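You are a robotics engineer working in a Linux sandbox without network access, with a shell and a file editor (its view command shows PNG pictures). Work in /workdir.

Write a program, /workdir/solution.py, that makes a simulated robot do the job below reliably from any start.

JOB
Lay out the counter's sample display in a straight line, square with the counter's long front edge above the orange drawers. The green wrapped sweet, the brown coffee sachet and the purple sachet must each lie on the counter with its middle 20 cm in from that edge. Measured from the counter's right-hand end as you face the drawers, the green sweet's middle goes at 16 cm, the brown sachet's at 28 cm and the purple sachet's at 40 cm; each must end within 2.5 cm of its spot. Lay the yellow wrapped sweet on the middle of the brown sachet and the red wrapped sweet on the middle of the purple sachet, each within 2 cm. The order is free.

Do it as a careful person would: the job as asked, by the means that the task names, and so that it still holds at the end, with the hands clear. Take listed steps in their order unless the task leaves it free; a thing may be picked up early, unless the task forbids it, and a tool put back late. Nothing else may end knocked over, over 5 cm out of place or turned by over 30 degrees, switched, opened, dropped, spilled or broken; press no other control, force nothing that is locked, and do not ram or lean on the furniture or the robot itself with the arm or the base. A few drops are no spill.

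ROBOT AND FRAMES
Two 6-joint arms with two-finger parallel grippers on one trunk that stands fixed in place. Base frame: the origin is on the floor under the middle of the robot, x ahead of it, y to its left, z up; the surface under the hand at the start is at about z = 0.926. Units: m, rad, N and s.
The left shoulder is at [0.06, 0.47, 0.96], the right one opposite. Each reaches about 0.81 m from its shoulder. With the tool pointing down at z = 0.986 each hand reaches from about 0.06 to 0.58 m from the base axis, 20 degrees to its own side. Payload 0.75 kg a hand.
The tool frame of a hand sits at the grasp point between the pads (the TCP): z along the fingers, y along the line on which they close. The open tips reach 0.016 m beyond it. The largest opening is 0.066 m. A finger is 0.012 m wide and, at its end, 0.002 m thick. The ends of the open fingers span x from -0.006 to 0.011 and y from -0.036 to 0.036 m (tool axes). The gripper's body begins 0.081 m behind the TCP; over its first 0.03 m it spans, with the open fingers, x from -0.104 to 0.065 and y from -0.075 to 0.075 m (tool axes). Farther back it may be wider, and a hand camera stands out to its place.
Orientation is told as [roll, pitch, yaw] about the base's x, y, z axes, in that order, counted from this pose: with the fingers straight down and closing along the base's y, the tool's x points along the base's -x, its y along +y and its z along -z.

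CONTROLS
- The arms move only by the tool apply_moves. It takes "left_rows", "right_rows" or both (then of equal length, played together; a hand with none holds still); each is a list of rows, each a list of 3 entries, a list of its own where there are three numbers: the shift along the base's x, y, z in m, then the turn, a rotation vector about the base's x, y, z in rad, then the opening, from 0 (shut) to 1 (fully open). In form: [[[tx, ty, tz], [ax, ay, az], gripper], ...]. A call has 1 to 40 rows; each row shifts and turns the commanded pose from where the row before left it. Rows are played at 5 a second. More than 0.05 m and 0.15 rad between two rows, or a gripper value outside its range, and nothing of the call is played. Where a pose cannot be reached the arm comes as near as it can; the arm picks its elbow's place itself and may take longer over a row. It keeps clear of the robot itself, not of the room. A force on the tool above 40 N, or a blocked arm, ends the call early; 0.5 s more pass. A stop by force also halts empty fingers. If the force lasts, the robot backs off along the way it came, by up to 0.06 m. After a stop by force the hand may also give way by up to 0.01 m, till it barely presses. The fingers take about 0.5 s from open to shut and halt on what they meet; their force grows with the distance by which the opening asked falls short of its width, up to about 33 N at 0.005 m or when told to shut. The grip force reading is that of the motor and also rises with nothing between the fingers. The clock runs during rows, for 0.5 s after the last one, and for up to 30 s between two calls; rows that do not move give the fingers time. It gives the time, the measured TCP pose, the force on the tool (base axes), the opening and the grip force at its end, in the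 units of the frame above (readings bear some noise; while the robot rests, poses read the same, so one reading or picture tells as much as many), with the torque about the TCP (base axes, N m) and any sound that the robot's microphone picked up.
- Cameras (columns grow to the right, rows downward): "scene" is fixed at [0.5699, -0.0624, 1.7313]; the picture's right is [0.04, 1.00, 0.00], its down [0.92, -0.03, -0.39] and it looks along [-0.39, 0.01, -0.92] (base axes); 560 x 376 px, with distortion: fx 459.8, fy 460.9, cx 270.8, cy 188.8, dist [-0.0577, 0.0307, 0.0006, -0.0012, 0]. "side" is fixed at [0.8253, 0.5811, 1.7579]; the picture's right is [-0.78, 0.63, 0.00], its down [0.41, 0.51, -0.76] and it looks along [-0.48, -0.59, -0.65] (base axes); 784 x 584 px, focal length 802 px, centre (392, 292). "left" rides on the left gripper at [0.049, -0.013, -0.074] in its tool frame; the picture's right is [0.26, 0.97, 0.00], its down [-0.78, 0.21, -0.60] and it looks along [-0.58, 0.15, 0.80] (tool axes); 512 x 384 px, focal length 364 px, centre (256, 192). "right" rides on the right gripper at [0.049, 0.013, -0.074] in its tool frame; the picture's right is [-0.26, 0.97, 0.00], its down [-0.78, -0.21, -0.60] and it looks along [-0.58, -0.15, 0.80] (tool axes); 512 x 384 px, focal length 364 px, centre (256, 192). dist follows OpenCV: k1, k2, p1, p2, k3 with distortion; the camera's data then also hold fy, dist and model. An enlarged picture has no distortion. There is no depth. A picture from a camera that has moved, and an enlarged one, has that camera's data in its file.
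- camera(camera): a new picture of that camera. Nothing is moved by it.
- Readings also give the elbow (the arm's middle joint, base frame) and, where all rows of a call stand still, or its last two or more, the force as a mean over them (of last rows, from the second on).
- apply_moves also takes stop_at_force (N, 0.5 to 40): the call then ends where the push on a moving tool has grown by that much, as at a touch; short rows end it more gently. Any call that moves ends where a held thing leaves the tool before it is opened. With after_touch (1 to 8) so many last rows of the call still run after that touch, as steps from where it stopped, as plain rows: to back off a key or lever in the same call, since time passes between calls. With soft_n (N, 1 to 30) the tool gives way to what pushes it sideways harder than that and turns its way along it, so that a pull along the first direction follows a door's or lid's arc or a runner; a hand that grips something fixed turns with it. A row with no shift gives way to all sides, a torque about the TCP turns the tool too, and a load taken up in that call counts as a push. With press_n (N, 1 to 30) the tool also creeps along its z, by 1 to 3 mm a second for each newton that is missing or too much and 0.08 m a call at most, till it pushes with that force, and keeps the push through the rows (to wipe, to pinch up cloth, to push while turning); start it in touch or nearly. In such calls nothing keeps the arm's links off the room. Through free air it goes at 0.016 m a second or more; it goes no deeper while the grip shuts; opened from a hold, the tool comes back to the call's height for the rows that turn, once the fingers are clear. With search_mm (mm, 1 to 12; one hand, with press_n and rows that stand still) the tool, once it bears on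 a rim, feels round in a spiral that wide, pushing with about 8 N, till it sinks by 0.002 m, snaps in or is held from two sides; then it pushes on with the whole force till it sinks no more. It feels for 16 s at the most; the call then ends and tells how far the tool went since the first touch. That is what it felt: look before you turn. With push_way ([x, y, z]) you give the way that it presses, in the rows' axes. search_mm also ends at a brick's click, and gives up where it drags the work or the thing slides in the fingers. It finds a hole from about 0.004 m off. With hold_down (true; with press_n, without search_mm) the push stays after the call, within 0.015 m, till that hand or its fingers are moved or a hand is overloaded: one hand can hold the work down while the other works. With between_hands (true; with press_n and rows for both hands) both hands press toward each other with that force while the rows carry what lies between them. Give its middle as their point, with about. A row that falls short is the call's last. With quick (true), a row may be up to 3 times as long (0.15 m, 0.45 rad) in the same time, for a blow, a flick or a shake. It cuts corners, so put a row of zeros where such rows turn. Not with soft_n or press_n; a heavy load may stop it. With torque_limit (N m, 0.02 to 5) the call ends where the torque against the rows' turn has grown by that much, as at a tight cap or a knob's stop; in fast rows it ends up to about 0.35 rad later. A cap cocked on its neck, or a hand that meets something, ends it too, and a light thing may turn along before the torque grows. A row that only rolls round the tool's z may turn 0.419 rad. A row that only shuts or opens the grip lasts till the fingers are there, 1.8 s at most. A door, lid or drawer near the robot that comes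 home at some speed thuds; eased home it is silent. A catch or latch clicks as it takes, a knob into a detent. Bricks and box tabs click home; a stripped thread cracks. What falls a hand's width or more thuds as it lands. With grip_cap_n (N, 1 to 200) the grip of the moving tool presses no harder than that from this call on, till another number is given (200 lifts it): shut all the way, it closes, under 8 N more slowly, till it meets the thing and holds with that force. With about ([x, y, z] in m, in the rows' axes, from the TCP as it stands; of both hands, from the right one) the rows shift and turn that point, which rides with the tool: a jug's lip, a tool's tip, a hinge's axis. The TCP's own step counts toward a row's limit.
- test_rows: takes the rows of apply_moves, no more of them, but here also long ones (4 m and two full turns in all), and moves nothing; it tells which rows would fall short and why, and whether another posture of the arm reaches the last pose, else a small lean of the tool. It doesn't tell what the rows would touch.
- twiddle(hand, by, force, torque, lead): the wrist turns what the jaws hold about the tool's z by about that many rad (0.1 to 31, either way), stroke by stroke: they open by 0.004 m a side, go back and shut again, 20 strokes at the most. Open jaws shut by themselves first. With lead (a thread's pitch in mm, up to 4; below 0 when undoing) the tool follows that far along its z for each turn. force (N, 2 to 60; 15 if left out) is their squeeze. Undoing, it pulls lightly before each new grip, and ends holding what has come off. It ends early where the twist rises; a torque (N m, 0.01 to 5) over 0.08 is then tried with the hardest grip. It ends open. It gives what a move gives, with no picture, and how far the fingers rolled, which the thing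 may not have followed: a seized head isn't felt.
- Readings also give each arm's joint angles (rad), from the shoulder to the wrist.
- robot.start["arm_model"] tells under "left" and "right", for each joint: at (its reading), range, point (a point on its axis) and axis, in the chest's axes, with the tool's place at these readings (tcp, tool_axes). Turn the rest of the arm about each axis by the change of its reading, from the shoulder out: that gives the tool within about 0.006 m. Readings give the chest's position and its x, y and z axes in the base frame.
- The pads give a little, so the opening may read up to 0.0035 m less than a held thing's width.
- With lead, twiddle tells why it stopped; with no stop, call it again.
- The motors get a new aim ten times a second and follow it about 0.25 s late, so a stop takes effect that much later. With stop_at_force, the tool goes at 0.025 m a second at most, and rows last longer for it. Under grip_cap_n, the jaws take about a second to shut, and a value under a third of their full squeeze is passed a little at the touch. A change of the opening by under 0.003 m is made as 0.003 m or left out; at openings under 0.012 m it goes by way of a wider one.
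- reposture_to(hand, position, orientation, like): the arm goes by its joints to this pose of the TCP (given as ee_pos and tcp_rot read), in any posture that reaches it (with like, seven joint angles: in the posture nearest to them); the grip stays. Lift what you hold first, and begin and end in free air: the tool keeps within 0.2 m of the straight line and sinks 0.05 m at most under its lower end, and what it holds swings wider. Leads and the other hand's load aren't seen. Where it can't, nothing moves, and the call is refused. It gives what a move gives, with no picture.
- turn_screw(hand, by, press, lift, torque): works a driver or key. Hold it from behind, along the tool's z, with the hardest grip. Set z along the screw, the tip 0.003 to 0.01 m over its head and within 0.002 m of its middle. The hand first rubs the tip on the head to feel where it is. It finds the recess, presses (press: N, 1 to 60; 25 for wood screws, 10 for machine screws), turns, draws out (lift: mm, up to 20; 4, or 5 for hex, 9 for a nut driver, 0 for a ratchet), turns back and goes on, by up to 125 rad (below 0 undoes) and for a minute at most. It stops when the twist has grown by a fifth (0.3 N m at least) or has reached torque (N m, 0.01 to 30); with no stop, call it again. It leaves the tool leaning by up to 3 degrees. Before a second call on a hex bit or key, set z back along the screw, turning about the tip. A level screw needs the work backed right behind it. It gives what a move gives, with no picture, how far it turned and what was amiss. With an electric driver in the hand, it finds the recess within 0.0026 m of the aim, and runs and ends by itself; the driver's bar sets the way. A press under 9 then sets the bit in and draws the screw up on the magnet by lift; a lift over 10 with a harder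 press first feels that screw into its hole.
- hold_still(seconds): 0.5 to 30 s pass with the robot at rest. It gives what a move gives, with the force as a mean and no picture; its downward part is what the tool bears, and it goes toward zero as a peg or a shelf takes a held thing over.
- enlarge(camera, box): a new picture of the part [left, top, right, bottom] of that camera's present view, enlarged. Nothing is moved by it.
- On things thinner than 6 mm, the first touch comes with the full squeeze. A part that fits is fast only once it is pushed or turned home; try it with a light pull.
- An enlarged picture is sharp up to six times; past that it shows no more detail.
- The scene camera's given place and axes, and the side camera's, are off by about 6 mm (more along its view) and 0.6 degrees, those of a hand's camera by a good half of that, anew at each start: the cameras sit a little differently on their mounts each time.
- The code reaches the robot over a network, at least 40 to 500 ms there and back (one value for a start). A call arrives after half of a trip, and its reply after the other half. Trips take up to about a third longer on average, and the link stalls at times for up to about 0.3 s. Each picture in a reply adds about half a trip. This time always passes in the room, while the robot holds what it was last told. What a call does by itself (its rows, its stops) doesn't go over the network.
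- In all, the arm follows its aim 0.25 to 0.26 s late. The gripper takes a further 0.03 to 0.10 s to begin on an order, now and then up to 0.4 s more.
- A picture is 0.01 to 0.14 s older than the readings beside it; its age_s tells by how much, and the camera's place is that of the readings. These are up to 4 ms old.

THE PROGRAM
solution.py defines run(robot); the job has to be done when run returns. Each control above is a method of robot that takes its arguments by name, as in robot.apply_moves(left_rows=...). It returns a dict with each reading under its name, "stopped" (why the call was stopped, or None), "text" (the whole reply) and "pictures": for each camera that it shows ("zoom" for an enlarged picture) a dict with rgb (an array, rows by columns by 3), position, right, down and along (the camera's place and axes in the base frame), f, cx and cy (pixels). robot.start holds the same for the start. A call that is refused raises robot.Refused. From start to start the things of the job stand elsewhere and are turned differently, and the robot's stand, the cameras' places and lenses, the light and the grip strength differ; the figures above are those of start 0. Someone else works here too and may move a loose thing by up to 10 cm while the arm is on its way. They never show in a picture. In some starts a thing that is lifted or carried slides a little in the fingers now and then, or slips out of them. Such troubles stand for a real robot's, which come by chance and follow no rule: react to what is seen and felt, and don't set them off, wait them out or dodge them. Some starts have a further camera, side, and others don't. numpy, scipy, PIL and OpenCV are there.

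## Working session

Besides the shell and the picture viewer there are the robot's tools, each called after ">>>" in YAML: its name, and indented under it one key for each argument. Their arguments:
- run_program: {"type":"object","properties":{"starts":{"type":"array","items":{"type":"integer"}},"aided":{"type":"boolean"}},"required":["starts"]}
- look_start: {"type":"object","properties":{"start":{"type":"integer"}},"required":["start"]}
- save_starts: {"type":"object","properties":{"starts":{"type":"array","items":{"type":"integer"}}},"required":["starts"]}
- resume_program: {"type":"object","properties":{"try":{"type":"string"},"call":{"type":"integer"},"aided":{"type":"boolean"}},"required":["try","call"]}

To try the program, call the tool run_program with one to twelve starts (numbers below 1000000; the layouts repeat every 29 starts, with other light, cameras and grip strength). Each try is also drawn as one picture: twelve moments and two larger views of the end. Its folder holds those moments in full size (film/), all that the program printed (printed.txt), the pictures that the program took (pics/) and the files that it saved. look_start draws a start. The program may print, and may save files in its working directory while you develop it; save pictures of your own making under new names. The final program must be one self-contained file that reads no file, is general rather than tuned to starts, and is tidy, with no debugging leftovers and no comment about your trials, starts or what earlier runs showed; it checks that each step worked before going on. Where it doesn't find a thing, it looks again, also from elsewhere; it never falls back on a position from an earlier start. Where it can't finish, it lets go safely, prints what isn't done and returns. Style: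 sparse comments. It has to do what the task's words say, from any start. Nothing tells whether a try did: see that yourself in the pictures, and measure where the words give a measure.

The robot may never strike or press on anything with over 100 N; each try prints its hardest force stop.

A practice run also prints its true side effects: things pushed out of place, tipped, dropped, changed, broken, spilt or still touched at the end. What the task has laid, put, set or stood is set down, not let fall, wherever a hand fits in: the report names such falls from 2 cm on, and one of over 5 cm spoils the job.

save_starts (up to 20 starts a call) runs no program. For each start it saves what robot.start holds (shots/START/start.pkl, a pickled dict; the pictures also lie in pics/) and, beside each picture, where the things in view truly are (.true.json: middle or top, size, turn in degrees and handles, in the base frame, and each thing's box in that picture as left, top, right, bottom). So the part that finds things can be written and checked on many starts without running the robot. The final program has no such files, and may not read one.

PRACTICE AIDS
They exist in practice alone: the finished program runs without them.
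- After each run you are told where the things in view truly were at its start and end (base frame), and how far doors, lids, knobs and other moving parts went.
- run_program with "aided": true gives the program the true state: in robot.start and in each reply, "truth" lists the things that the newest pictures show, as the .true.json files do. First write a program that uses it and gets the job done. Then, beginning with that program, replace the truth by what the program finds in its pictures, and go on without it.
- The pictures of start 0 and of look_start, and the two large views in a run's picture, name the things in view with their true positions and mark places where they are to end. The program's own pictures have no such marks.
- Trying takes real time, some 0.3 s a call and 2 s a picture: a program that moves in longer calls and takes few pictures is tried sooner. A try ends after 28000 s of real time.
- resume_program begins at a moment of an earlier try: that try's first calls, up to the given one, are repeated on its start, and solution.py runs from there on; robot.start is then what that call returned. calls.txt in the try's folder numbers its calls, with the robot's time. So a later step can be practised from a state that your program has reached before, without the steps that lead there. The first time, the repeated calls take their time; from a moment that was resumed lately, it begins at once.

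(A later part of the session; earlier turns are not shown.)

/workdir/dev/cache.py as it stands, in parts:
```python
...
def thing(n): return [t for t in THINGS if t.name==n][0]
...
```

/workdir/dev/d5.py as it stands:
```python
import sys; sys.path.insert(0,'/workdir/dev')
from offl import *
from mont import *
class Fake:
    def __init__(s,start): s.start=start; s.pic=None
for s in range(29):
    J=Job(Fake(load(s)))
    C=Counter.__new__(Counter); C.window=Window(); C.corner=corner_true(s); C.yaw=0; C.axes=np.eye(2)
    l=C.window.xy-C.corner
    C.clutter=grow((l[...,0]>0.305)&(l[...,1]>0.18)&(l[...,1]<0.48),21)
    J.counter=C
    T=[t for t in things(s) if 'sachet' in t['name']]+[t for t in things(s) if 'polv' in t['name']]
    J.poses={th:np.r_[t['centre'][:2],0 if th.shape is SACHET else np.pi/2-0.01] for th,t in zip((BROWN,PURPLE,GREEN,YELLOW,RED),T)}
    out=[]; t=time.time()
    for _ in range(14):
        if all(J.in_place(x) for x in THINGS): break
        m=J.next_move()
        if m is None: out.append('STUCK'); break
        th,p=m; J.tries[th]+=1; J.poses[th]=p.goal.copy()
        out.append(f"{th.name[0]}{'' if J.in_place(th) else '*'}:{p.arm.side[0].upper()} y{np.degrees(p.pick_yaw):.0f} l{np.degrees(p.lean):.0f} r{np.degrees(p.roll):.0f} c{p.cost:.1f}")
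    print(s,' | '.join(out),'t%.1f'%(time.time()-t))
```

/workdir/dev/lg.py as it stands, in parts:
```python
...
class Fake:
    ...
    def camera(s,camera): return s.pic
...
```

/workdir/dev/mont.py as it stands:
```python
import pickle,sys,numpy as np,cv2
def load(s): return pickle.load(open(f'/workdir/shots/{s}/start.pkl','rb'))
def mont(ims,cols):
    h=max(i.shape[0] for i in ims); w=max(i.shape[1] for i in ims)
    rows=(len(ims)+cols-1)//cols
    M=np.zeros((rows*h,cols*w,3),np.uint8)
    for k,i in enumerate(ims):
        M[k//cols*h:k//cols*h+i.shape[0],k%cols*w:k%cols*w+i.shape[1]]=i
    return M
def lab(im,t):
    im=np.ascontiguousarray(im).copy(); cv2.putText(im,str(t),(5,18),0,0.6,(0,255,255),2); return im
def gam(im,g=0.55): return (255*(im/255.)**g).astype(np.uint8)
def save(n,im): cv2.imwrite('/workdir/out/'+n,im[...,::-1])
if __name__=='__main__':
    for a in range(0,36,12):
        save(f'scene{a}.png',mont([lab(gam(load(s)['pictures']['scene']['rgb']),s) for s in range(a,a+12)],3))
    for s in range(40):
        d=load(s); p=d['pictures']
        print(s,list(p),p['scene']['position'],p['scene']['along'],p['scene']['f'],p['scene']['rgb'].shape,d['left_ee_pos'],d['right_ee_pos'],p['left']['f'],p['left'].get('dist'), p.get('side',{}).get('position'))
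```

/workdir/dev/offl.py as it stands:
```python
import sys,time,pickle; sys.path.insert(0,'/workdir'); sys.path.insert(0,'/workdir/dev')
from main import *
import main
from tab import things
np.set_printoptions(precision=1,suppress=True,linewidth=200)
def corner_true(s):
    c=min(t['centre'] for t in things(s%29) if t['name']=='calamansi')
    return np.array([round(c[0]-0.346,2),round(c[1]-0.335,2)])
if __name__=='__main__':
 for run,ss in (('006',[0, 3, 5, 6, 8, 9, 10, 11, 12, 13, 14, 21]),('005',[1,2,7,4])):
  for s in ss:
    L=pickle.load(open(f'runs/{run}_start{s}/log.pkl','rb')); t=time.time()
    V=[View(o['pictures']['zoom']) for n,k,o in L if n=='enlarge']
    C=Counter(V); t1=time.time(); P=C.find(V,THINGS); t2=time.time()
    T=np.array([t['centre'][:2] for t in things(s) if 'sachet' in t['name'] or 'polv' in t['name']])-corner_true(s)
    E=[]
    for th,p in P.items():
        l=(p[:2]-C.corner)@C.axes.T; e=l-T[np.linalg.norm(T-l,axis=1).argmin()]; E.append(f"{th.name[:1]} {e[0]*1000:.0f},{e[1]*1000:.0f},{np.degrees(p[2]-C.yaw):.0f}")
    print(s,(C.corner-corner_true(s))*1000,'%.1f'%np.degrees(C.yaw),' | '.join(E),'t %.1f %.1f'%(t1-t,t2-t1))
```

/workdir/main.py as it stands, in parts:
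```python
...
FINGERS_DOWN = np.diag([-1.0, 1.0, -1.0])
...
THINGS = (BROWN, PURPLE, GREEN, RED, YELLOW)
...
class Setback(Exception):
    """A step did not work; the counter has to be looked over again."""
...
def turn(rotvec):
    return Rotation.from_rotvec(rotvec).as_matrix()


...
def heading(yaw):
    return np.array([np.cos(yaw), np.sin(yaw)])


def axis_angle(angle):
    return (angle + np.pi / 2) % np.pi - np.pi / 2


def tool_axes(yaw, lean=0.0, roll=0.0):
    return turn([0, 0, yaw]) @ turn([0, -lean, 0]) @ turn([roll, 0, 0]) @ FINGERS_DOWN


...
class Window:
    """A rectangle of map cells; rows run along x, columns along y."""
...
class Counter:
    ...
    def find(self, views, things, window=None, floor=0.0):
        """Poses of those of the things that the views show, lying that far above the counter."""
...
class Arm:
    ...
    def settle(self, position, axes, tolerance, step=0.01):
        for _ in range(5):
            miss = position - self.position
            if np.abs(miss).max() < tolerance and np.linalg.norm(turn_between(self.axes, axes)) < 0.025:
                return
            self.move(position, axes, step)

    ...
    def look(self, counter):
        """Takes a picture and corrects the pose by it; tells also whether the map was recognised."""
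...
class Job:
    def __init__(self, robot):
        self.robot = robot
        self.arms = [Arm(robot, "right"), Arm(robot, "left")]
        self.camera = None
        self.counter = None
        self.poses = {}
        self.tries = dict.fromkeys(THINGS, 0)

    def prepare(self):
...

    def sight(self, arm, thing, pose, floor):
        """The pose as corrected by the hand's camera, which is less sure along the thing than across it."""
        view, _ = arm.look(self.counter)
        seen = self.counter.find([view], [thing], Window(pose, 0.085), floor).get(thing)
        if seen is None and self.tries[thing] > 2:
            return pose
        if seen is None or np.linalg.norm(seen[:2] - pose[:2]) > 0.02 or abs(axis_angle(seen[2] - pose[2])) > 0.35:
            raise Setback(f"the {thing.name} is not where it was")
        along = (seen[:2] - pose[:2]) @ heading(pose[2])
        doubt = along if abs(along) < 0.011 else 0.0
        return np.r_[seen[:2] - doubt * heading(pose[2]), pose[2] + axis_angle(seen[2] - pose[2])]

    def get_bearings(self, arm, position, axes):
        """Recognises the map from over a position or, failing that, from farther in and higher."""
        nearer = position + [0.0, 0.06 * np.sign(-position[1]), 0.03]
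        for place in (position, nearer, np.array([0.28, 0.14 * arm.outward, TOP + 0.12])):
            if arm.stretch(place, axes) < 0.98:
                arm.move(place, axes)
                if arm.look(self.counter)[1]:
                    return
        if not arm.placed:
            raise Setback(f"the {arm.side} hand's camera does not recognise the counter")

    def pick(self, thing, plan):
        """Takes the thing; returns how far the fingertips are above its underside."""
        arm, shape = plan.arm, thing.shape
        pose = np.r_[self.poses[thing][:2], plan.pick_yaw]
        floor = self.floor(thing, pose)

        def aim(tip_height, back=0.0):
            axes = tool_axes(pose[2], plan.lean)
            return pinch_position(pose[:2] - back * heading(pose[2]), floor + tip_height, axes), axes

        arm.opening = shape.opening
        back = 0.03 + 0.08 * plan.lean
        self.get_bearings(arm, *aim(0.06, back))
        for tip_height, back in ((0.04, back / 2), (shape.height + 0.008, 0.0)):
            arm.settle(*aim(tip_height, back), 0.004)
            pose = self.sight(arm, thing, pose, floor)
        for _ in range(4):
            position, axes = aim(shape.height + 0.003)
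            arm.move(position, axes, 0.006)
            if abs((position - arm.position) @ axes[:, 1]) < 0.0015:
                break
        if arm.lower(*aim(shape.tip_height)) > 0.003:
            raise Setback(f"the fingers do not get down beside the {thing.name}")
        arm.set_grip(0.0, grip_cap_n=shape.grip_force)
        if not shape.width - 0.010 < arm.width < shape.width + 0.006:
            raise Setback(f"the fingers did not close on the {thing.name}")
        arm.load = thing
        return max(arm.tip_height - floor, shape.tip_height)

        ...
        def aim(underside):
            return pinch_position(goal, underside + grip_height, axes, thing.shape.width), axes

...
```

View /workdir/out/a.png

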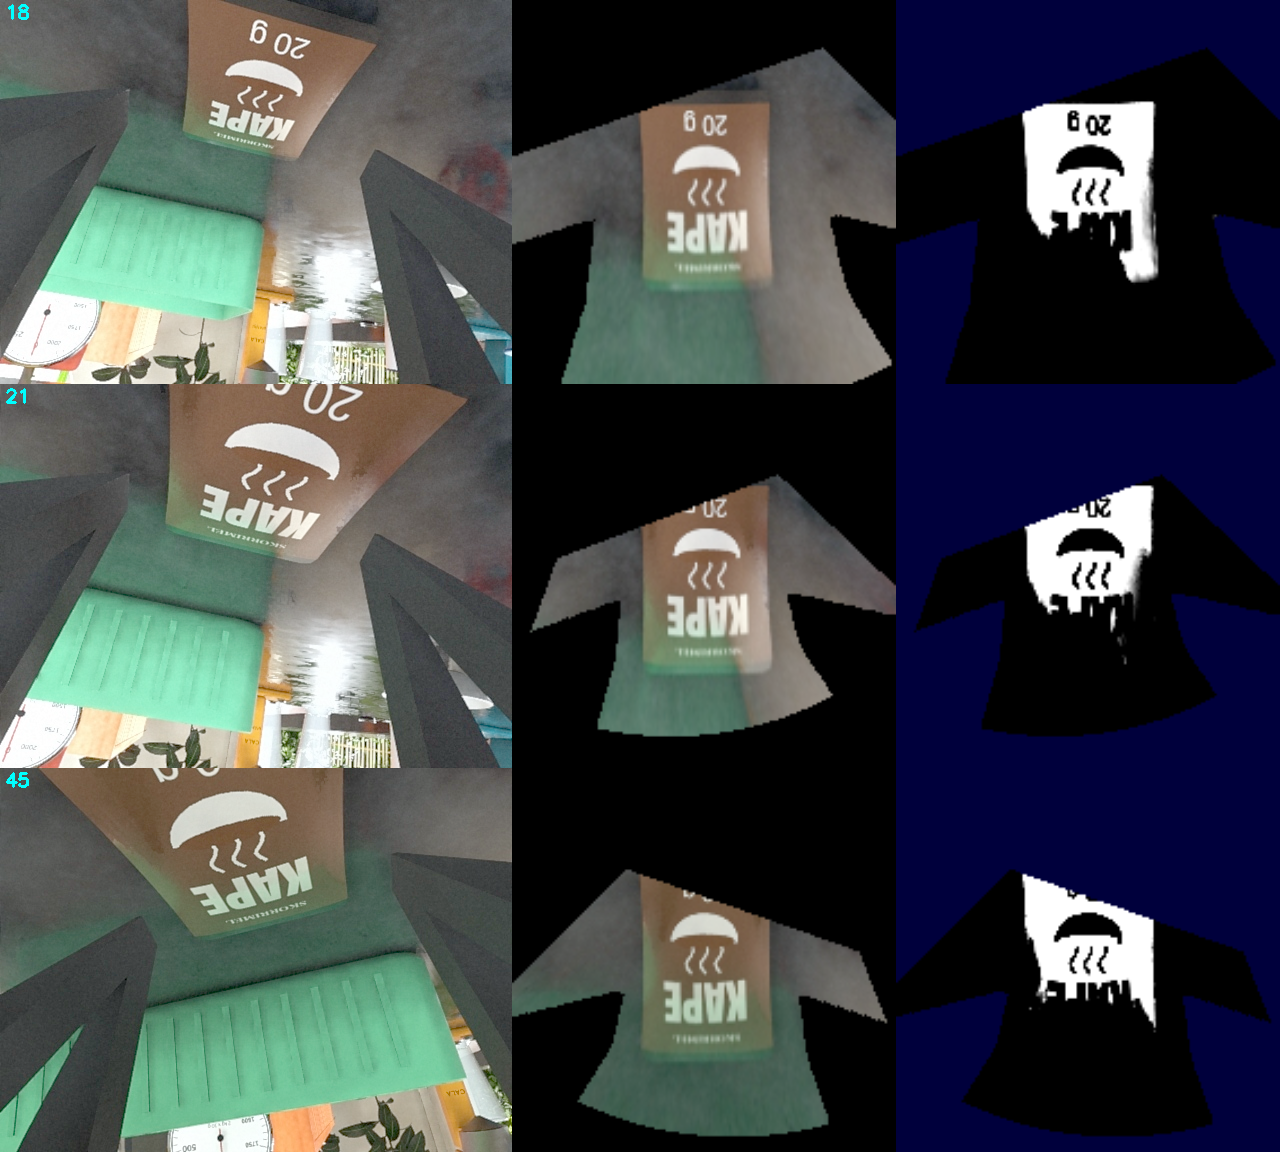

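```bash
cd /workdir && python3 - <<'E'
s=open('main.py').read()
old=s[s.index("    def sight(self"):s.index("    def get_bearings")]
new='''    def sight(self, arm, thing, pose, floor, slack):
        """The pose as corrected crosswise by the hand's camera; lengthwise, glare can mislead it by the slack."""
        view, _ = arm.look(self.counter)
        seen = self.counter.find([view], [thing], Window(pose, 0.085), floor).get(thing)
        if seen is not None:
            axes = np.array([heading(pose[2]), heading(pose[2] + np.pi / 2)])
            along, across = axes @ (seen[:2] - pose[:2])
            yaw = axis_angle(seen[2] - pose[2])
            if abs(along) < 0.013 and abs(across) < 0.015 and abs(yaw) < 0.35:
                return pose + np.r_[across * axes[1], yaw]
            if abs(along) < slack and abs(across) < 0.005:
                return pose
        confirmed = thing in self.doubted and np.linalg.norm(self.doubted[thing][:2] - self.poses[thing][:2]) < 0.005
        if confirmed:
            return pose
        self.doubted[thing] = self.poses[thing]
        raise Setback(f"the {thing.name} is not where it was")

'''
s=s.replace(old,new)
s=s.replace('''        for tip_height, back in ((0.04, back / 2), (shape.height + 0.008, 0.0)):
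            arm.settle(*aim(tip_height, back), 0.004)
            pose = self.sight(arm, thing, pose, floor)
''','''        for tip_height, back, slack in ((0.04, back / 2, 0.018), (shape.height + 0.008, 0.0, 0.035)):
            arm.settle(*aim(tip_height, back), 0.004)
            pose = self.sight(arm, thing, pose, floor, slack)
''')
s=s.replace('''        self.tries = dict.fromkeys(THINGS, 0)
''','''        self.doubted = {}
        self.tries = dict.fromkeys(THINGS, 0)
''')
open('main.py','w').write(s)
E
cat main.py dev/dbg.py > solution.py
cat > dev/sb.py <<'E'
import sys,re,glob
for d in sys.argv[1:]:
  for f in sorted(glob.glob(f'/workdir/runs/{d}*/notes.txt')):
    L=open(f).read().split('\n'); mv=None; n=0
    for i,l in enumerate(L):
        if 'MOVE' in l: mv=l
        if 'SETBACK' in l and n<2:
            n+=1
            fs=[]
            for x in L[i::-1]:
                if 'MOVE' in x: break
                if ' find ' in x: fs.insert(0,x.split('find ')[1])
            c=mv.split('MOVE ')[1][0]
            g=lambda x:re.search(c+r'(\([^)]*\)|None)',x.split('SURVEY')[1]).group(1)
            before=g([x for x in L[:i] if 'SURVEY' in x][-1]); after=[x for x in L[i:] if 'SURVEY' in x]
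            print(f.split('/')[-2],l.split('SETBACK')[1][:45],'| from',mv.split('from ')[1].split(' to')[0],*fs,'| survey',before,after and g(after[0]))
E
python3 dev/sb.py 010_start6 011 012; grep -v "find\|look" runs/012_start76/notes.txt | grep -B8 -A8 STOPPED | cut -c1-170
```

```text
010_start64  the green sweet is not where it was | from (262.5 -113.5 90) g(288.5 -166.5 90) | survey (29.6 246.5 90) (57.6 195.6 -90)
011_start58  the brown sachet is not where it was | from (440.5 79.5 -0) b(440.5 79.5 -0) bNone | survey (219.4 416.7 0) (219.4 416.6 0)
011_start58  the green sweet is not where it was | from (269.7 34.3 89) gNone | survey (48.7 371.3 89) (144.0 345.6 89)
011_start66  the purple sachet is not where it was | from (409.5 353.5 -0) p(370.5 396.5 0) | survey (187.0 595.3 0) (147.8 638.1 0)
011_start67  the brown sachet is not where it was | from (415.5 57.5 0) b(414.5 56.5 0) bNone | survey (197.7 396.8 -0) (197.7 396.8 -0)
011_start69  the brown sachet is not where it was | from (416.6 48.5 0) b(439.9 128.3 10) | survey (134.7 351.0 -0) (181.6 434.8 6)
012_start76  stopped in row 7 (left hand): the held thing | from (362.5 110.5 0) b(362.5 110.5 0) b(363.5 110.5 0) | survey (72.1 414.2 0) (64.2 312.2 -0)
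012_start76  the brown sachet is not where it was | from (354.5 8.5 -0) b(405.5 4.5 -0) | survey (64.2 312.2 -0) (117.1 307.2 -0)
012_start78  the brown sachet is not where it was | from (347.5 146.5 0) b(346.5 146.5 0) bNone | survey (76.9 451.2 -1) (76.4 451.2 0)
012_start79  the brown sachet is not where it was | from (435.5 27.5 0) b(434.9 27.4 1) b(404.6 25.8 5) | survey (154.9 416.1 -1) (154.7 416.5 0)
012_start79  the brown sachet is not where it was | from (435.3 27.9 1) b(435.0 27.4 2) b(404.5 25.5 5) | survey (154.7 416.5 0) (154.7 416.5 0)
012_start80  the red sweet is not where it was | from (492.5 -216.5 90) rNone | survey (212.5 68.5 90) (153.6 80.5 -81)
012_start81  the brown sachet is not where it was | from (424.5 -15.5 0) b(423.5 -15.5 0) b(399.5 -15.5 0) | survey (199.3 390.1 -1) (199.3 390.1 -1)
012_start81  the brown sachet is not where it was | from (424.5 -15.5 0) b(423.5 -15.5 0) b(398.5 -15.5 0) | survey (199.3 390.1 -1) (199.3 390.1 -1)
  34.9 #19   move [361.6 110.5 961. ] miss [ 0.9 -3.7 -2.5] [-0.3  0.2 -0.2] l tip 14.3 w 66.1 F [-8.4 11.3 -0.4] g 0.1
  36.2 #21   move [361.6 110.5 956. ] miss [ 2.  -1.6 -2.6] [-0.2 -0.2 -0.5] l tip 9.3 w 66.1 F [  9.  -14.7   0.1] g 0.1
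  37.2 #22   move [361.6 110.5 956. ] miss [-0.9  0.8 -2.9] [0.1 0.7 0.3] l tip 9.1 w 66.1 F [ 2.7 -4.7 -7.1] g 0.2
  38.1 #23   move [361.6 110.5 948.6] miss [ 1.2 -0.1 -0.1] [-0.4 -0.2 -0.1] l tip 4.3 w 66.1 F [ 1.7 -1.9  1.8] g 0.0
  39.1 #24   move [361.6 110.5 946.7] miss [1.  0.5 1.8] [-0.3 -0.2 -0. ] l tip 4.3 w 66.1 F [-6.6 11.  -2. ] g 0.1
  40.0 #25   move [361.6 110.5 946.6] miss [ 0.1 -1.1  1.7] [-0.3 -0.2  0.1] l tip 4.1 w 66.1 F [-5.9 11.6 -1. ] g 0.2
  44.8 #28   grip (0.0,) {'grip_cap_n': 5.0} l tip 5.2 w 51.2 F [-3.2  4.3 -0.8] g 5.1
  46.0 #29   move [361.3 108.9 962.4] miss [-0.9 -0.8  1.1]  l tip 19.4 w 51.2 F [ 2.  -1.5 -9.5] g 4.9
  48.6 #30 STOPPED stopped in row 7 (left hand): the held thing left the tool; the commanded pose is now the measured one
  48.6 #30 SETBACK stopped in row 7 (left hand): the held thing left the tool; the commanded pose is now the measured one
  55.0 #31   move [ 240. -560. 1116.] miss [-0.2 -1.9  2.1] [-0.4 -0.5 -0.5] r tip 175.8 w 66.1 F [-1.2 -0.6  5.9] g 0.0
  57.9 #33   grip (0.052700000000000004,) {} l tip 20.6 w 52.9 F [ 1.4 -3.9  1.1] g 0.1
  59.7 #34   move [ 353.9    4.7 1014.1] miss [-0.5  0.3 -4.3]  l tip 65.9 w 52.9 F [-10.6  21.5  -6.7] g 0.0
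  60.6 #35   move [ 353.4    5.  1014. ] miss [ 0.  -0.3 -0.7]  l tip 69.2 w 52.9 F [-11.5  21.5  -7.9] g 0.0
  64.4 #36   move [ 240.  560. 1116.] miss [-0.8  1.5  1.8] [ 1.3 -0.6 -0.4] l tip 175.0 w 66.1 F [-5.6 -4.8 -9.6] g 0.0
  64.4 #39 SURVEY b(64.2 312.2 -0) p(187.1 600.2 0) g(126.1 168.2 90) r(208.6 59.3 89) y(31.5 156.0 89)
  64.4 #39 MOVE brown sachet right yaw -0 lean 31 roll 5 cost 2.2 from (354.5 8.5 -0) to (490.4 -23.7 -0)
```

```bash
cd /workdir && python3 dev/d5.py > out/d5_old.txt; python3 - <<'E'
s=open('main.py').read()
old=s[s.index("    def sight(self"):s.index("    def get_bearings")]
new='''    def sight(self, arm, thing, pose, floor, close):
        """The pose as corrected crosswise by the hand's camera. From close by, glare may hide much of the thing."""
        view, _ = arm.look(self.counter)
        seen = self.counter.find([view], [thing], Window(pose, 0.085), floor).get(thing)
        plausible = close
        if seen is not None:
            axes = np.array([heading(pose[2]), heading(pose[2] + np.pi / 2)])
            along, across = axes @ (seen[:2] - pose[:2])
            yaw = axis_angle(seen[2] - pose[2])
            if abs(along) < 0.013 and abs(across) < 0.015 and abs(yaw) < 0.35:
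                return pose + np.r_[across * axes[1], yaw]
            plausible = abs(along) < (0.035 if close else 0.018) and abs(across) < 0.006
        confirmed = thing in self.doubted and np.linalg.norm(self.doubted[thing][:2] - self.poses[thing][:2]) < 0.005
        if plausible or confirmed:
            return pose
        self.doubted[thing] = self.poses[thing]
        raise Setback(f"the {thing.name} is not where it was")

'''
s=s.replace(old,new)
s=s.replace('''        for tip_height, back, slack in ((0.04, back / 2, 0.018), (shape.height + 0.008, 0.0, 0.035)):
            arm.settle(*aim(tip_height, back), 0.004)
            pose = self.sight(arm, thing, pose, floor, slack)
''','''        arm.settle(*aim(0.04, back / 2), 0.004)
        pose = self.sight(arm, thing, pose, floor, close=False)
        arm.settle(*aim(shape.height + 0.008), 0.004)
        pose = self.sight(arm, thing, pose, floor, close=True)
''')
s=s.replace("turn([0, 0, yaw]) @ turn([0, -lean, 0]) @ turn([roll, 0, 0]) @ FINGERS_DOWN","turn([0, 0, yaw]) @ turn([roll, 0, 0]) @ turn([0, -lean, 0]) @ FINGERS_DOWN")
open('main.py','w').write(s)
E
python3 dev/d5.py > out/d5_new.txt; cut -c1-200 out/d5_new.txt; cat main.py dev/dbg.py > solution.py
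```

```text
0 g:R y89 l10 r0 c0.4 | b*:L y0 l18 r0 c2.5 | b:R y0 l18 r0 c0.6 | p:L y0 l18 r0 c0.8 | r:R y-91 l31 r-9 c2.5 | y:R y89 l18 r0 c0.6 t0.6
1 g*:R y89 l18 r0 c1.7 | b:L y0 l31 r-9 c2.3 | p:L y0 l10 r0 c0.3 | r*:R y89 l31 r0 c2.6 | g:R y0 l0 r0 c0.0 | r:L y0 l0 r0 c0.3 | y:R y89 l25 r0 c1.0 t0.8
2 b:R y0 l31 r0 c2.4 | p:L y0 l18 r0 c0.8 | g:R y-91 l0 r0 c0.0 | r*:R y89 l0 r0 c2.2 | r:L y0 l18 r0 c0.8 | y:R y89 l18 r0 c0.6 t0.4
3 g:R y89 l10 r0 c0.3 | b*:L y0 l0 r0 c2.1 | b:R y0 l18 r0 c0.6 | p:L y0 l18 r0 c0.8 | r*:R y89 l0 r0 c2.2 | r:L y0 l18 r0 c0.8 | y:R y-91 l10 r0 c0.6 t0.6
4 b:R y0 l31 r0 c2.0 | p:L y0 l18 r0 c0.8 | g:R y-91 l0 r0 c0.0 | r*:R y89 l0 r0 c2.1 | r:L y0 l18 r0 c0.8 | y:R y-91 l18 r0 c0.6 t0.4
5 b:L y0 l31 r-9 c3.9 | p:L y0 l18 r0 c0.7 | g:R y89 l10 r0 c0.4 | r*:R y89 l31 r0 c3.4 | r:L y0 l25 r0 c1.0 | y:R y89 l31 r-5 c1.9 t0.5
6 b*:L y0 l10 r0 c2.1 | b:R y0 l18 r0 c0.6 | p:L y0 l18 r0 c0.8 | g:R y-91 l0 r0 c0.0 | r*:R y89 l0 r0 c2.2 | r:L y0 l18 r0 c0.8 | y:R y89 l18 r0 c0.6 t0.6
7 b:R y0 l31 r0 c1.1 | p:L y0 l18 r0 c0.8 | r:R y89 l31 r-9 c2.5 | y:R y-91 l18 r0 c0.6 | g:R y-91 l0 r0 c0.0 t0.3
8 b:L y0 l25 r0 c1.1 | p:L y0 l0 r0 c0.0 | y:R y89 l31 r0 c1.8 | g:R y89 l18 r0 c0.6 | r*:R y89 l0 r0 c2.0 | r:L y0 l18 r0 c0.7 t0.6
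9 b*:L y0 l18 r0 c4.1 | b:R y0 l31 r0 c2.1 | p:L y0 l18 r0 c0.8 | g:R y-91 l0 r0 c0.0 | r:R y89 l31 r-9 c2.5 | y:R y89 l18 r0 c0.6 t0.5
10 b:L y0 l31 r-9 c2.3 | p:L y0 l10 r0 c0.3 | g:R y-91 l0 r0 c0.3 | r*:R y-91 l10 r0 c2.1 | r:L y0 l10 r0 c0.3 | y:R y89 l25 r0 c1.0 t0.7
11 b:L y0 l31 r-9 c3.9 | p:L y0 l18 r0 c0.7 | g:R y89 l10 r0 c0.4 | r*:R y89 l10 r0 c2.9 | r:L y0 l25 r0 c1.1 | y:R y89 l31 r-5 c1.9 t0.5
12 b:R y0 l18 r0 c0.9 | p:L y0 l18 r0 c0.8 | g:R y-91 l0 r0 c0.0 | r*:R y89 l0 r0 c2.2 | r:L y0 l18 r0 c0.8 | y:R y-91 l18 r0 c0.6 t0.4
13 b*:L y0 l18 r0 c3.4 | b:R y0 l31 r0 c1.6 | p:L y0 l31 r0 c1.2 | g:R y-91 l0 r0 c0.0 | r*:R y-91 l25 r0 c3.4 | r:L y0 l31 r0 c1.2 | y:R y89 l25 r0 c1.0 t0.4
14 b*:L y0 l0 r0 c2.2 | b:R y0 l31 r0 c1.1 | p:L y0 l18 r0 c0.8 | g:R y-91 l0 r0 c0.0 | r:R y89 l31 r-9 c2.5 | y:R y89 l18 r0 c0.6 t0.5
15 g:R y-91 l0 r0 c0.0 | y*:R y-91 l0 r0 c1.8 | b:R y0 l31 r0 c1.4 | p:L y0 l18 r0 c0.8 | r:R y-91 l31 r-9 c2.5 | y:R y0 l18 r0 c0.6 t0.7
16 g:R y-91 l0 r0 c0.0 | y*:R y-91 l0 r0 c1.7 | b*:L y0 l0 r0 c2.1 | b:R y0 l18 r0 c0.6 | p:L y0 l18 r0 c0.8 | r*:R y89 l0 r0 c2.1 | r:L y0 l18 r0 c0.8 | y:R y0 l18 r0 c0.6 t0.7
17 g:R y89 l18 r0 c0.8 | b*:L y0 l0 r0 c2.0 | b:R y0 l18 r0 c0.6 | p:L y0 l18 r0 c0.8 | r*:R y-91 l0 r0 c2.1 | r:L y0 l18 r0 c0.8 | y:R y-91 l18 r0 c0.6 t0.6
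18 b*:L y0 l18 r0 c3.9 | b:R y0 l31 r5 c2.1 | p:L y0 l18 r0 c0.7 | g:R y89 l10 r0 c0.4 | r*:R y89 l10 r0 c3.0 | r:L y0 l25 r0 c1.1 | y:R y-91 l31 r-5 c1.9 t0.6
19 b:L y0 l31 r-9 c2.3 | p:L y0 l10 r0 c0.3 | g:R y-91 l0 r0 c0.1 | r*:R y89 l0 r0 c2.1 | r:L y0 l18 r0 c0.7 | y:R y-91 l25 r0 c1.0 t0.4
20 b:L y0 l31 r-9 c3.9 | p:L y0 l18 r0 c0.7 | g:R y89 l10 r0 c0.4 | r*:R y89 l31 r0 c3.6 | r:L y0 l18 r0 c0.7 | y:R y89 l31 r-5 c1.9 t0.4
21 b:R y0 l31 r0 c3.2 | p:L y0 l31 r-9 c2.8 | r:R y89 l31 r-9 c2.4 | y*:R y-91 l0 r0 c1.7 | g:R y-91 l0 r0 c0.0 | y:R y0 l18 r0 c0.6 t1.0
22 b*:L y0 l18 r0 c3.9 | b:R y0 l31 r5 c2.1 | p:L y0 l18 r0 c0.7 | g:R y-91 l10 r0 c0.4 | r*:R y89 l10 r0 c3.0 | r:L y0 l25 r0 c1.1 | y:R y89 l31 r-5 c1.9 t0.5
23 g:R y-91 l0 r0 c0.0 | b:R y0 l31 r0 c1.2 | p:L y0 l31 r0 c1.7 | r:R y89 l31 r0 c1.1 | y:R y-91 l0 r0 c0.0 t0.0
24 b*:L y0 l18 r0 c3.8 | b:R y0 l31 r5 c2.1 | p:L y0 l18 r0 c0.7 | g:R y89 l10 r0 c0.4 | r*:R y89 l10 r0 c2.9 | r:L y0 l25 r0 c1.1 | y:R y89 l31 r-5 c1.9 t0.6
25 b*:L y0 l0 r0 c2.0 | b:R y0 l18 r0 c0.6 | p:L y0 l18 r0 c0.8 | g:R y-91 l0 r0 c0.0 | r*:R y89 l0 r0 c2.2 | r:L y0 l18 r0 c0.8 | y:R y-91 l10 r0 c0.6 t0.5
26 b:L y0 l31 r-9 c2.3 | p:L y0 l10 r0 c0.3 | g:R y-91 l0 r0 c0.0 | r*:R y89 l0 r0 c2.0 | r:L y0 l18 r0 c0.7 | y:R y89 l25 r0 c1.0 t0.3
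27 b*:L y0 l0 r0 c2.0 | b:R y0 l18 r0 c0.6 | p:L y0 l18 r0 c0.8 | r*:R y89 l0 r0 c2.2 | r:L y0 l18 r0 c0.8 | y:R y-91 l18 r0 c0.6 | g:R y-91 l0 r0 c0.0 t0.5
28 b:R y0 l25 r0 c1.0 | p:L y0 l18 r0 c0.8 | g:R y-91 l0 r0 c0.0 | r*:R y89 l0 r0 c2.2 | r:L y0 l18 r0 c0.8 | y:R y-91 l18 r0 c0.6 t0.4
```

>>> run_program:
  starts: [79,81,83,84,85,86,60,63]

```text
start 79: the program ran to its end; ended at 283 s after 190 calls; force stops 0; side effects: none; picture: runs/013_start79/film.png
truly, at the start (base frame, m): coffee sachet middle [0.439, 0.018, 0.93], turned -90.0 degrees; halo-halo counter top [0.63, 0.65, 0.926], turned -90.0 degrees; ube powder sachet middle [0.326, 0.161, 0.93], turned -90.0 degrees; wrapped polvoron middle [0.307, -0.126, 0.932], turned -90.0 degrees; wrapped polvoron middle [0.345, -0.087, 0.932], turned -90.0 degrees; wrapped polvoron middle [0.303, -0.331, 0.932], turned -90.0 degrees; halo-halo glass middle [0.63, 0.6, 0.992], turned -90.0 degrees; halo-halo glass middle [0.66, 0.7, 0.992], turned -90.0 degrees; calamansi middle [0.627, -0.166, 0.943], turned -137.0 degrees; calamansi middle [0.633, -0.125, 0.943], turned 57.0 degrees; sago tub middle [0.65, 0.87, 0.963], turned -90.0 degrees; ice cube middle [0.66, 0.447, 0.953], turned -90.0 degrees; calamansi middle [0.626, -0.065, 0.943], turned -75.0 degrees; ice bowl middle [0.66, 0.43, 0.955], turned -90.0 degrees; calamansi middle [0.648, -0.091, 0.943], turned -124.0 degrees; ice cube middle [0.66, 0.414, 0.953], turned -90.0 degrees
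truly, at the end (base frame, m): coffee sachet middle [0.487, -0.122, 0.93], turned -90.0 degrees; ube powder sachet middle [0.485, 0.007, 0.93], turned -89.0 degrees; wrapped polvoron middle [0.482, -0.24, 0.932], turned 0.0 degrees; wrapped polvoron middle [0.487, -0.12, 0.941], turned 0.0 degrees; wrapped polvoron middle [0.481, 0.01, 0.941], turned -90.0 degrees; halo-halo glass middle [0.63, 0.6, 0.992], turned -90.0 degrees
truly, parts that move: straw drawer slides from 0 (shut) to 370 (open) mm: 0 at the start, 0 to 0 on the way, 0 at the end
Looking again: the fingers do not get down beside the yellow sweet
The display is laid out.

start 81: the program ran to its end; ended at 323 s after 179 calls; force stops 0; side effects: none; picture: runs/013_start81/film.png
truly, at the start (base frame, m): coffee sachet middle [0.426, -0.013, 0.93], turned -90.0 degrees; ube powder sachet middle [0.363, 0.139, 0.93], turned -90.0 degrees; wrapped polvoron middle [0.365, -0.166, 0.932], turned -90.0 degrees; wrapped polvoron middle [0.324, -0.179, 0.932], turned -90.0 degrees; wrapped polvoron middle [0.362, -0.285, 0.932], turned -90.0 degrees; calamansi middle [0.576, -0.065, 0.943], turned -75.0 degrees; calamansi middle [0.594, -0.033, 0.943], turned 105.0 degrees; calamansi middle [0.606, -0.002, 0.943], turned 157.0 degrees; calamansi middle [0.598, -0.091, 0.943], turned -124.0 degrees; calamansi middle [0.577, -0.166, 0.943], turned -137.0 degrees; calamansi middle [0.583, -0.125, 0.943], turned 57.0 degrees; calamansi middle [0.613, -0.061, 0.943], turned -169.0 degrees; calamansi middle [0.633, 0.021, 0.943], turned 60.0 degrees; juice dish middle [0.59, 0.22, 0.937], turned -90.0 degrees; calamansi middle [0.631, -0.032, 0.943], turned -125.0 degrees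; calamansi middle [0.616, -0.129, 0.943], turned -139.0 degrees
truly, at the end (base frame, m): coffee sachet middle [0.427, -0.121, 0.93], turned -90.0 degrees; ube powder sachet middle [0.422, -0.001, 0.93], turned -89.0 degrees; wrapped polvoron middle [0.426, -0.242, 0.932], turned 0.0 degrees; wrapped polvoron middle [0.425, -0.118, 0.941], turned -90.0 degrees; wrapped polvoron middle [0.421, 0.003, 0.941], turned -90.0 degrees; halo-halo glass middle [0.58, 0.6, 0.992], turned -90.0 degrees; halo-halo glass middle [0.61, 0.7, 0.992], turned -90.0 degrees; ice cube middle [0.61, 0.447, 0.953], turned -90.0 degrees; ice bowl middle [0.61, 0.43, 0.955], turned -90.0 degrees; ice cube middle [0.61, 0.414, 0.953], turned -90.0 degrees
truly, parts that move: linen drawer slides from 0 (shut) to 370 (open) mm: 0 at the start, 0 to 0 on the way, 0 at the end
Looking again: the red sweet is not where it was
The display is laid out.

start 83: the program ran to its end; ended at 320 s after 188 calls; force stops 0; side effects: none; picture: runs/013_start83/film.png
truly, at the start (base frame, m): coffee sachet middle [0.344, 0.079, 0.93], turned -90.0 degrees; ube powder sachet middle [0.316, 0.239, 0.93], turned -90.0 degrees; wrapped polvoron middle [0.273, -0.079, 0.932], turned -90.0 degrees; wrapped polvoron middle [0.259, -0.202, 0.932], turned -90.0 degrees; wrapped polvoron middle [0.429, -0.279, 0.932], turned -90.0 degrees; calamansi middle [0.576, -0.015, 0.943], turned -75.0 degrees; calamansi middle [0.594, 0.017, 0.943], turned 105.0 degrees; calamansi middle [0.606, 0.048, 0.943], turned 157.0 degrees; calamansi middle [0.583, -0.075, 0.943], turned 57.0 degrees; calamansi middle [0.598, -0.041, 0.943], turned -124.0 degrees; calamansi middle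 [0.577, -0.116, 0.943], turned -137.0 degrees; calamansi middle [0.613, -0.012, 0.943], turned -169.0 degrees; calamansi middle [0.633, 0.071, 0.943], turned 60.0 degrees; calamansi middle [0.631, 0.018, 0.943], turned -125.0 degrees; calamansi middle [0.616, -0.079, 0.943], turned -139.0 degrees; calamansi middle [0.631, -0.049, 0.943], turned -59.0 degrees
truly, at the end (base frame, m): coffee sachet middle [0.43, -0.067, 0.93], turned -90.0 degrees; ube powder sachet middle [0.421, 0.052, 0.93], turned -89.0 degrees; wrapped polvoron middle [0.428, -0.189, 0.932], turned 1.0 degrees; wrapped polvoron middle [0.43, -0.069, 0.941], turned 91.0 degrees; wrapped polvoron middle [0.423, 0.046, 0.941], turned -90.0 degrees
Looking again: stopped in row 5 (right hand): the held thing left the tool; the commanded pose is now the measured one
The display is laid out.

start 84: the program ran to its end; ended at 296 s after 181 calls; force stops 0; side effects: none; picture: runs/013_start84/film.png
truly, at the start (base frame, m): coffee sachet middle [0.273, 0.167, 0.93], turned -90.0 degrees; ube powder sachet middle [0.442, 0.252, 0.93], turned -90.0 degrees; wrapped polvoron middle [0.279, -0.143, 0.932], turned -90.0 degrees; wrapped polvoron middle [0.319, -0.094, 0.932], turned -90.0 degrees; wrapped polvoron middle [0.337, -0.238, 0.932], turned -90.0 degrees; calamansi middle [0.577, -0.066, 0.943], turned -137.0 degrees; calamansi middle [0.583, -0.025, 0.943], turned 57.0 degrees; calamansi middle [0.576, 0.035, 0.943], turned -75.0 degrees; calamansi middle [0.616, -0.029, 0.943], turned -139.0 degrees; calamansi middle [0.598, 0.009, 0.943], turned -124.0 degrees; calamansi middle [0.631, -0.059, 0.943], turned -4.0 degrees; calamansi middle [0.595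, 0.067, 0.943], turned 105.0 degrees; calamansi middle [0.606, 0.098, 0.943], turned 157.0 degrees; mango middle [0.67, -0.21, 0.952], turned -10.0 degrees; calamansi middle [0.631, 0.001, 0.943], turned -59.0 degrees; calamansi middle [0.664, -0.074, 0.943], turned 139.0 degrees
truly, at the end (base frame, m): coffee sachet middle [0.429, -0.02, 0.93], turned -89.0 degrees; ube powder sachet middle [0.428, 0.105, 0.93], turned -90.0 degrees; wrapped polvoron middle [0.428, -0.138, 0.932], turned 0.0 degrees; wrapped polvoron middle [0.431, -0.018, 0.941], turned -91.0 degrees; wrapped polvoron middle [0.428, 0.107, 0.941], turned 89.0 degrees
Looking again: the red sweet is not where it was
The display is laid out.

start 85: the program ran to its end; ended at 248 s after 170 calls; force stops 0; side effects: none; picture: runs/013_start85/film.png
truly, at the start (base frame, m): coffee sachet middle [0.398, 0.106, 0.93], turned -90.0 degrees; ube powder sachet middle [0.368, 0.209, 0.93], turned -90.0 degrees; wrapped polvoron middle [0.302, -0.096, 0.932], turned -90.0 degrees; wrapped polvoron middle [0.361, -0.146, 0.932], turned -90.0 degrees; wrapped polvoron middle [0.424, -0.277, 0.932], turned -90.0 degrees; calamansi middle [0.576, -0.015, 0.943], turned -75.0 degrees; calamansi middle [0.577, -0.116, 0.943], turned -137.0 degrees; calamansi middle [0.594, 0.017, 0.943], turned 105.0 degrees; calamansi middle [0.606, 0.048, 0.943], turned 157.0 degrees; calamansi middle [0.583, -0.075, 0.943], turned 57.0 degrees; calamansi middle [0.598, -0.041, 0.943], turned -124.0 degrees; calamansi middle [0.613, -0.011, 0.943], turned -169.0 degrees; calamansi middle [0.633, 0.071, 0.943], turned 60.0 degrees; calamansi middle [0.631, 0.018, 0.943], turned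 -125.0 degrees; calamansi middle [0.616, -0.079, 0.943], turned -139.0 degrees; calamansi middle [0.631, -0.109, 0.943], turned -4.0 degrees
truly, at the end (base frame, m): coffee sachet middle [0.436, -0.072, 0.93], turned -89.0 degrees; ube powder sachet middle [0.427, 0.047, 0.93], turned -90.0 degrees; wrapped polvoron middle [0.428, -0.191, 0.932], turned 1.0 degrees; wrapped polvoron middle [0.433, -0.075, 0.941], turned 90.0 degrees; wrapped polvoron middle [0.43, 0.049, 0.941], turned -88.0 degrees
The display is laid out.

start 86: the program ran to its end; ended at 271 s after 180 calls; force stops 0; side effects: none; picture: runs/013_start86/film.png
truly, at the start (base frame, m): coffee sachet middle [0.273, 0.035, 0.93], turned -90.0 degrees; ube powder sachet middle [0.407, 0.215, 0.93], turned -90.0 degrees; wrapped polvoron middle [0.266, -0.14, 0.932], turned -90.0 degrees; wrapped polvoron middle [0.317, -0.195, 0.932], turned -90.0 degrees; wrapped polvoron middle [0.375, -0.304, 0.932], turned -90.0 degrees; calamansi middle [0.577, -0.116, 0.943], turned -137.0 degrees; calamansi middle [0.583, -0.075, 0.943], turned 57.0 degrees; calamansi middle [0.576, -0.015, 0.943], turned -75.0 degrees; calamansi middle [0.594, 0.017, 0.943], turned 105.0 degrees; calamansi middle [0.631, -0.109, 0.943], turned -4.0 degrees; calamansi middle [0.616, -0.079, 0.943], turned -139.0 degrees; calamansi middle [0.606, 0.048, 0.943], turned 157.0 degrees; mango middle [0.67, -0.26, 0.952], turned -10.0 degrees; calamansi middle [0.598, -0.041, 0.943], turned -124.0 degrees; calamansi middle [0.613, -0.011, 0.943], turned -169.0 degrees; calamansi middle [0.664, -0.124, 0.943], turned 139.0 degrees
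truly, at the end (base frame, m): coffee sachet middle [0.436, -0.068, 0.93], turned -89.0 degrees; ube powder sachet middle [0.436, 0.05, 0.93], turned -90.0 degrees; wrapped polvoron middle [0.429, -0.188, 0.932], turned 1.0 degrees; wrapped polvoron middle [0.434, -0.069, 0.941], turned 0.0 degrees; wrapped polvoron middle [0.433, 0.05, 0.941], turned 92.0 degrees; ice bowl middle [0.61, 0.48, 0.955], turned -90.0 degrees; ice cube middle [0.61, 0.464, 0.953], turned -90.0 degrees
Looking again: the green sweet is not where it was
The display is laid out.

start 60: the program ran to its end; ended at 217 s after 148 calls; force stops 0; side effects: none; picture: runs/013_start60/film.png
truly, at the start (base frame, m): coffee sachet middle [0.294, 0.064, 0.93], turned -90.0 degrees; ube powder sachet middle [0.432, 0.182, 0.93], turned -90.0 degrees; wrapped polvoron middle [0.268, -0.12, 0.932], turned -90.0 degrees; wrapped polvoron middle [0.27, -0.238, 0.932], turned -90.0 degrees; wrapped polvoron middle [0.399, -0.277, 0.932], turned -90.0 degrees; calamansi middle [0.577, -0.116, 0.943], turned -137.0 degrees; calamansi middle [0.583, -0.075, 0.943], turned 57.0 degrees; calamansi middle [0.576, -0.015, 0.943], turned -75.0 degrees; calamansi middle [0.594, 0.017, 0.943], turned 105.0 degrees; calamansi middle [0.631, -0.109, 0.943], turned -4.0 degrees; calamansi middle [0.616, -0.079, 0.943], turned -139.0 degrees; calamansi middle [0.606, 0.048, 0.943], turned 157.0 degrees; calamansi middle [0.598, -0.041, 0.943], turned -124.0 degrees; mango middle [0.67, -0.26, 0.952], turned -10.0 degrees; calamansi middle [0.613, -0.011, 0.943], turned -169.0 degrees; calamansi middle [0.664, -0.124, 0.943], turned 139.0 degrees
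truly, at the end (base frame, m): coffee sachet middle [0.432, -0.071, 0.93], turned -90.0 degrees; ube powder sachet middle [0.428, 0.051, 0.93], turned -90.0 degrees; wrapped polvoron middle [0.426, -0.19, 0.932], turned 0.0 degrees; wrapped polvoron middle [0.431, -0.068, 0.941], turned -90.0 degrees; wrapped polvoron middle [0.425, 0.053, 0.941], turned -91.0 degrees; ice bowl middle [0.61, 0.48, 0.955], turned -90.0 degrees
The display is laid out.

start 63: the program ran to its end; ended at 265 s after 177 calls; force stops 0; side effects: none; picture: runs/013_start63/film.png
truly, at the start (base frame, m): coffee sachet middle [0.337, 0.071, 0.93], turned -90.0 degrees; ube powder sachet middle [0.321, 0.259, 0.93], turned -90.0 degrees; wrapped polvoron middle [0.369, -0.036, 0.932], turned -90.0 degrees; wrapped polvoron middle [0.312, -0.05, 0.932], turned -90.0 degrees; wrapped polvoron middle [0.383, -0.165, 0.932], turned -90.0 degrees; calamansi middle [0.627, -0.066, 0.943], turned -137.0 degrees; calamansi middle [0.626, 0.035, 0.943], turned -75.0 degrees; calamansi middle [0.633, -0.025, 0.943], turned 57.0 degrees; calamansi middle [0.645, 0.067, 0.943], turned 105.0 degrees; calamansi middle [0.656, 0.098, 0.943], turned 157.0 degrees; calamansi middle [0.648, 0.009, 0.943], turned -124.0 degrees; calamansi middle [0.663, 0.038, 0.943], turned -169.0 degrees; calamansi middle [0.666, -0.029, 0.943], turned -139.0 degrees; calamansi middle [0.683, 0.121, 0.943], turned 60.0 degrees; calamansi middle [0.681, -0.059, 0.943], turned -4.0 degrees; calamansi middle [0.681, 0.068, 0.943], turned -125.0 degrees
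truly, at the end (base frame, m): coffee sachet middle [0.481, -0.023, 0.93], turned -91.0 degrees; ube powder sachet middle [0.473, 0.102, 0.93], turned -89.0 degrees; wrapped polvoron middle [0.48, -0.141, 0.932], turned -180.0 degrees; wrapped polvoron middle [0.48, -0.022, 0.941], turned -90.0 degrees; wrapped polvoron middle [0.473, 0.106, 0.941], turned 91.0 degrees
truly, parts that move: linen drawer slides from 0 (shut) to 370 (open) mm: 0 at the start, 0 to 0 on the way, 0 at the end; straw drawer slides from 0 (shut) to 370 (open) mm: 0 at the start, 0 to 0 on the way, 0 at the end
The display is laid out.
```

```bash
cd /workdir && python3 dev/sb.py 013; grep -B16 -A7 "do not get down" runs/013_start79/notes.txt | cut -c1-170; grep -B8 -A8 STOPPED runs/013_start83/notes.txt | cut -c1-170
```

```text
013_start79  the fingers do not get down beside the yello | from (343.5 -79.5 90) y(342.5 -80.5 90) y(342.5 -81.5 90) | survey (61.3 310.5 89) (61.3 310.5 -91)
013_start81  the red sweet is not where it was | from (363.5 -292.5 -90) r(411.1 -316.7 81) | survey (134.9 113.9 -91) (180.4 85.9 81)
013_start83  stopped in row 5 (right hand): the held thin | from (266.5 -195.5 -90) y(268.5 -198.5 -90) y(267.5 -198.5 -90) | survey (29.6 146.3 -90) (31.5 146.7 88)
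013_start84  the red sweet is not where it was | from (350.5 -236.2 90) rNone | survey (107.8 58.6 89) (190.6 92.9 80)
013_start86  the green sweet is not where it was | from (284.0 -153.5 89) gNone | survey (32.1 208.2 88) (67.4 285.8 89)
 175.0 #115   move [ 480.2   13.1 1016.3] miss [ 0.6 -0.4  2. ]  r tip 71.9 w 41.6 F [-23.7 -21.  -10.2] g 0.1
 179.2 #116   move [ 240. -560. 1116.] miss [-1.9 -0.5 -0.7] [ 0.   0.2 -0.3] r tip 173.3 w 65.6 F [ -7.    4.6 -10.9] g 0.1
 179.2 #119 SURVEY b(202.6 278.8 0) p(200.3 405.4 1) g(23.7 271.0 89) r(199.7 405.4 -91) y(61.3 310.5 89)
 179.2 #119 MOVE yellow sweet right yaw -90 lean 0 roll 0 cost 1.7 from (343.5 -79.5 90) to (387.2 -79.3 1)
 186.5 #120   move [ 343.5  -52.5 1002. ] miss [ 1.6 -0.  -1.1] [ 0.7 -0.9 -0. ] r tip 58.6 w 43.5 F [-12.9 -19.4  -8.2] g 0.0
 186.5 #121   look True [ 3.9  5.8 -1.2] [-3.3 -0.8  3.1] tip 64.6
 188.4 #122   move [343.5 -67.5 982. ] miss [-0.7 -0.2  2.1] [ 0.1 -0.3 -0.2] r tip 42.0 w 43.5 F [13.6 19.5  4.5] g 0.1
 188.4 #123   look True [ 3.8  5.6 -1.7] [-3.3 -0.8  3.4] tip 41.5
 188.4 #123   find y(342.5 -80.5 90)
 190.3 #124   move [342.5 -82.5 963. ] miss [ 0.  -0.6  2.7] [ 0.2 -0.3  0.3] r tip 23.6 w 43.5 F [12.2 17.3  2.9] g 0.0
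 190.3 #125   look True [ 3.9  5.3 -1.6] [-3.3 -0.8  3.6] tip 23.6
 190.3 #125   find y(342.5 -81.5 90)
 192.0 #126   move [342.5 -82.5 958. ] miss [-0.8 -1.1 -1.1] [ 0.1  0.3 -0.1] r tip 14.7 w 43.5 F [-1.4 -1.   5.2] g 0.1
 193.7 #127   move [342.5 -82.5 949.1] miss [-1.4  3.2  4.1] [ 0.9 -0.2 -0.1] r tip 11.1 w 40.8 F [ 2.2  4.5 10.5] g 0.4
 194.9 #128   move [342.5 -82.5 947.9] miss [-1.4  2.5  5.2] [ 0.7 -0.1  0.2] r tip 11.0 w 40.8 F [-2.2  1.6 12.3] g 0.6
 196.0 #129   move [342.5 -82.5 947.8] miss [-1.   3.   4.4] [ 0.8 -0.2 -0.1] r tip 10.1 w 40.8 F [-0.2  7.3 18.4] g 0.7
 196.0 #129 SETBACK the fingers do not get down beside the yellow sweet
 197.8 #130   move [ 341.5  -79.5 1012.1] miss [  4.9  -8.  -12.5]  r tip 57.5 w 40.8 F [-1.4 -2.6 -8.3] g 0.1
 199.0 #131   move [ 346.4  -87.5 1012.2] miss [-1.  -1.2  1.2]  r tip 71.2 w 40.8 F [-0.6 -0.8 -9.6] g 0.2
 202.5 #132   move [ 240. -560. 1116.] miss [-4.2 -1.5 -0.7] [-0.5 -0.9  0.1] r tip 172.8 w 65.6 F [ -5.5   4.4 -10.7] g 0.1
 202.5 #135 SURVEY b(202.6 278.8 0) p(200.3 405.4 1) g(20.9 258.7 82) r(199.7 405.4 89) y(61.3 310.5 -91)
 202.5 #135 MOVE green sweet right yaw -97 lean 0 roll 0 cost 0.0 from (303.9 -131.8 83) to (484.4 -227.9 1)
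 208.7 #136   move [ 307.4 -105.1 1002. ] miss [5.8 0.3 3.9] [ 0.5 -0.8  0.2] r tip 63.6 w 40.8 F [ -9.9 -14.8  -7.4] g 0.0
 208.7 #137   look True [ 5.3  4.9 -0.6] [-3.  -0.7  3.6] tip 64.6
 249.1 #146   find y(268.5 -198.5 -90)
 251.3 #147   move [ 268.5 -196.4  964.3] miss [-0.  -0.1 -0.4] [-0.1  0.   0.2] r tip 20.6 w 42.2 F [ 8.  12.9  1. ] g 0.0
 251.3 #148   look True [12.4  1.9 -0.4] [-1.7  0.8  0.1] tip 21.0
 251.3 #148   find y(267.5 -198.5 -90)
 253.1 #149   move [ 267.5 -196.4  959.3] miss [ 0.3 -0.  -1.1] [ 0.3 -0.2 -0.1] r tip 14.9 w 42.2 F [0.8 1.3 5.9] g 0.1
 254.5 #150   move [ 267.5 -196.4  950.5] miss [ 0.3 -0.4 -2. ] [-0.1 -0.3  0.3] r tip 5.0 w 42.2 F [0.6 0.4 4.5] g 0.0
 255.7 #151   move [ 267.5 -196.4  946.7] miss [-0.   0.1 -2.5] [-0.4  0.2  0. ] r tip 0.8 w 42.2 F [0.2 0.6 5.8] g 0.0
 260.9 #154   grip (0.0,) {'grip_cap_n': 4.0} r tip 0.6 w 25.1 F [ 0.  -0.4 -0.5] g 2.9
 263.5 #155 STOPPED stopped in row 5 (right hand): the held thing left the tool; the commanded pose is now the measured one
 263.5 #155 SETBACK stopped in row 5 (right hand): the held thing left the tool; the commanded pose is now the measured one
 266.4 #157   grip (0.024399999999999998,) {} r tip 25.0 w 24.9 F [-1.9 -4.4 -4.5] g 0.1
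 268.2 #158   move [ 267.5 -196.1 1013.4] miss [-0.7  0.3 -0.9]  r tip 69.1 w 24.9 F [ 0.8  1.  -7.6] g 0.0
 271.6 #159   move [ 240. -560. 1116.] miss [-0.5 -1.8 -0.4] [-0.7 -0.6 -0.1] r tip 173.1 w 66.0 F [-5.3  5.4 -9.3] g 0.1
 271.6 #162 SURVEY b(201.2 280.6 -0) p(191.3 398.9 1) g(197.8 159.1 -1) r(192.7 395.6 -90) y(31.5 146.7 88)
 271.6 #162 MOVE yellow sweet right yaw -92 lean 10 roll 0 cost 0.5 from (268.4 -195.1 88) to (437.5 -60.5 90)
 278.6 #163   move [ 269.8 -152.1 1003.3] miss [-0.3  0.7 -0.4] [ 0.8 -0.5  0.3] r tip 59.6 w 42.0 F [ -6.5 -12.8  -4.7] g 0.1
 278.6 #164   look True [12.   1.8 -0.7] [-1.7  0.6  0. ] tip 59.2
```

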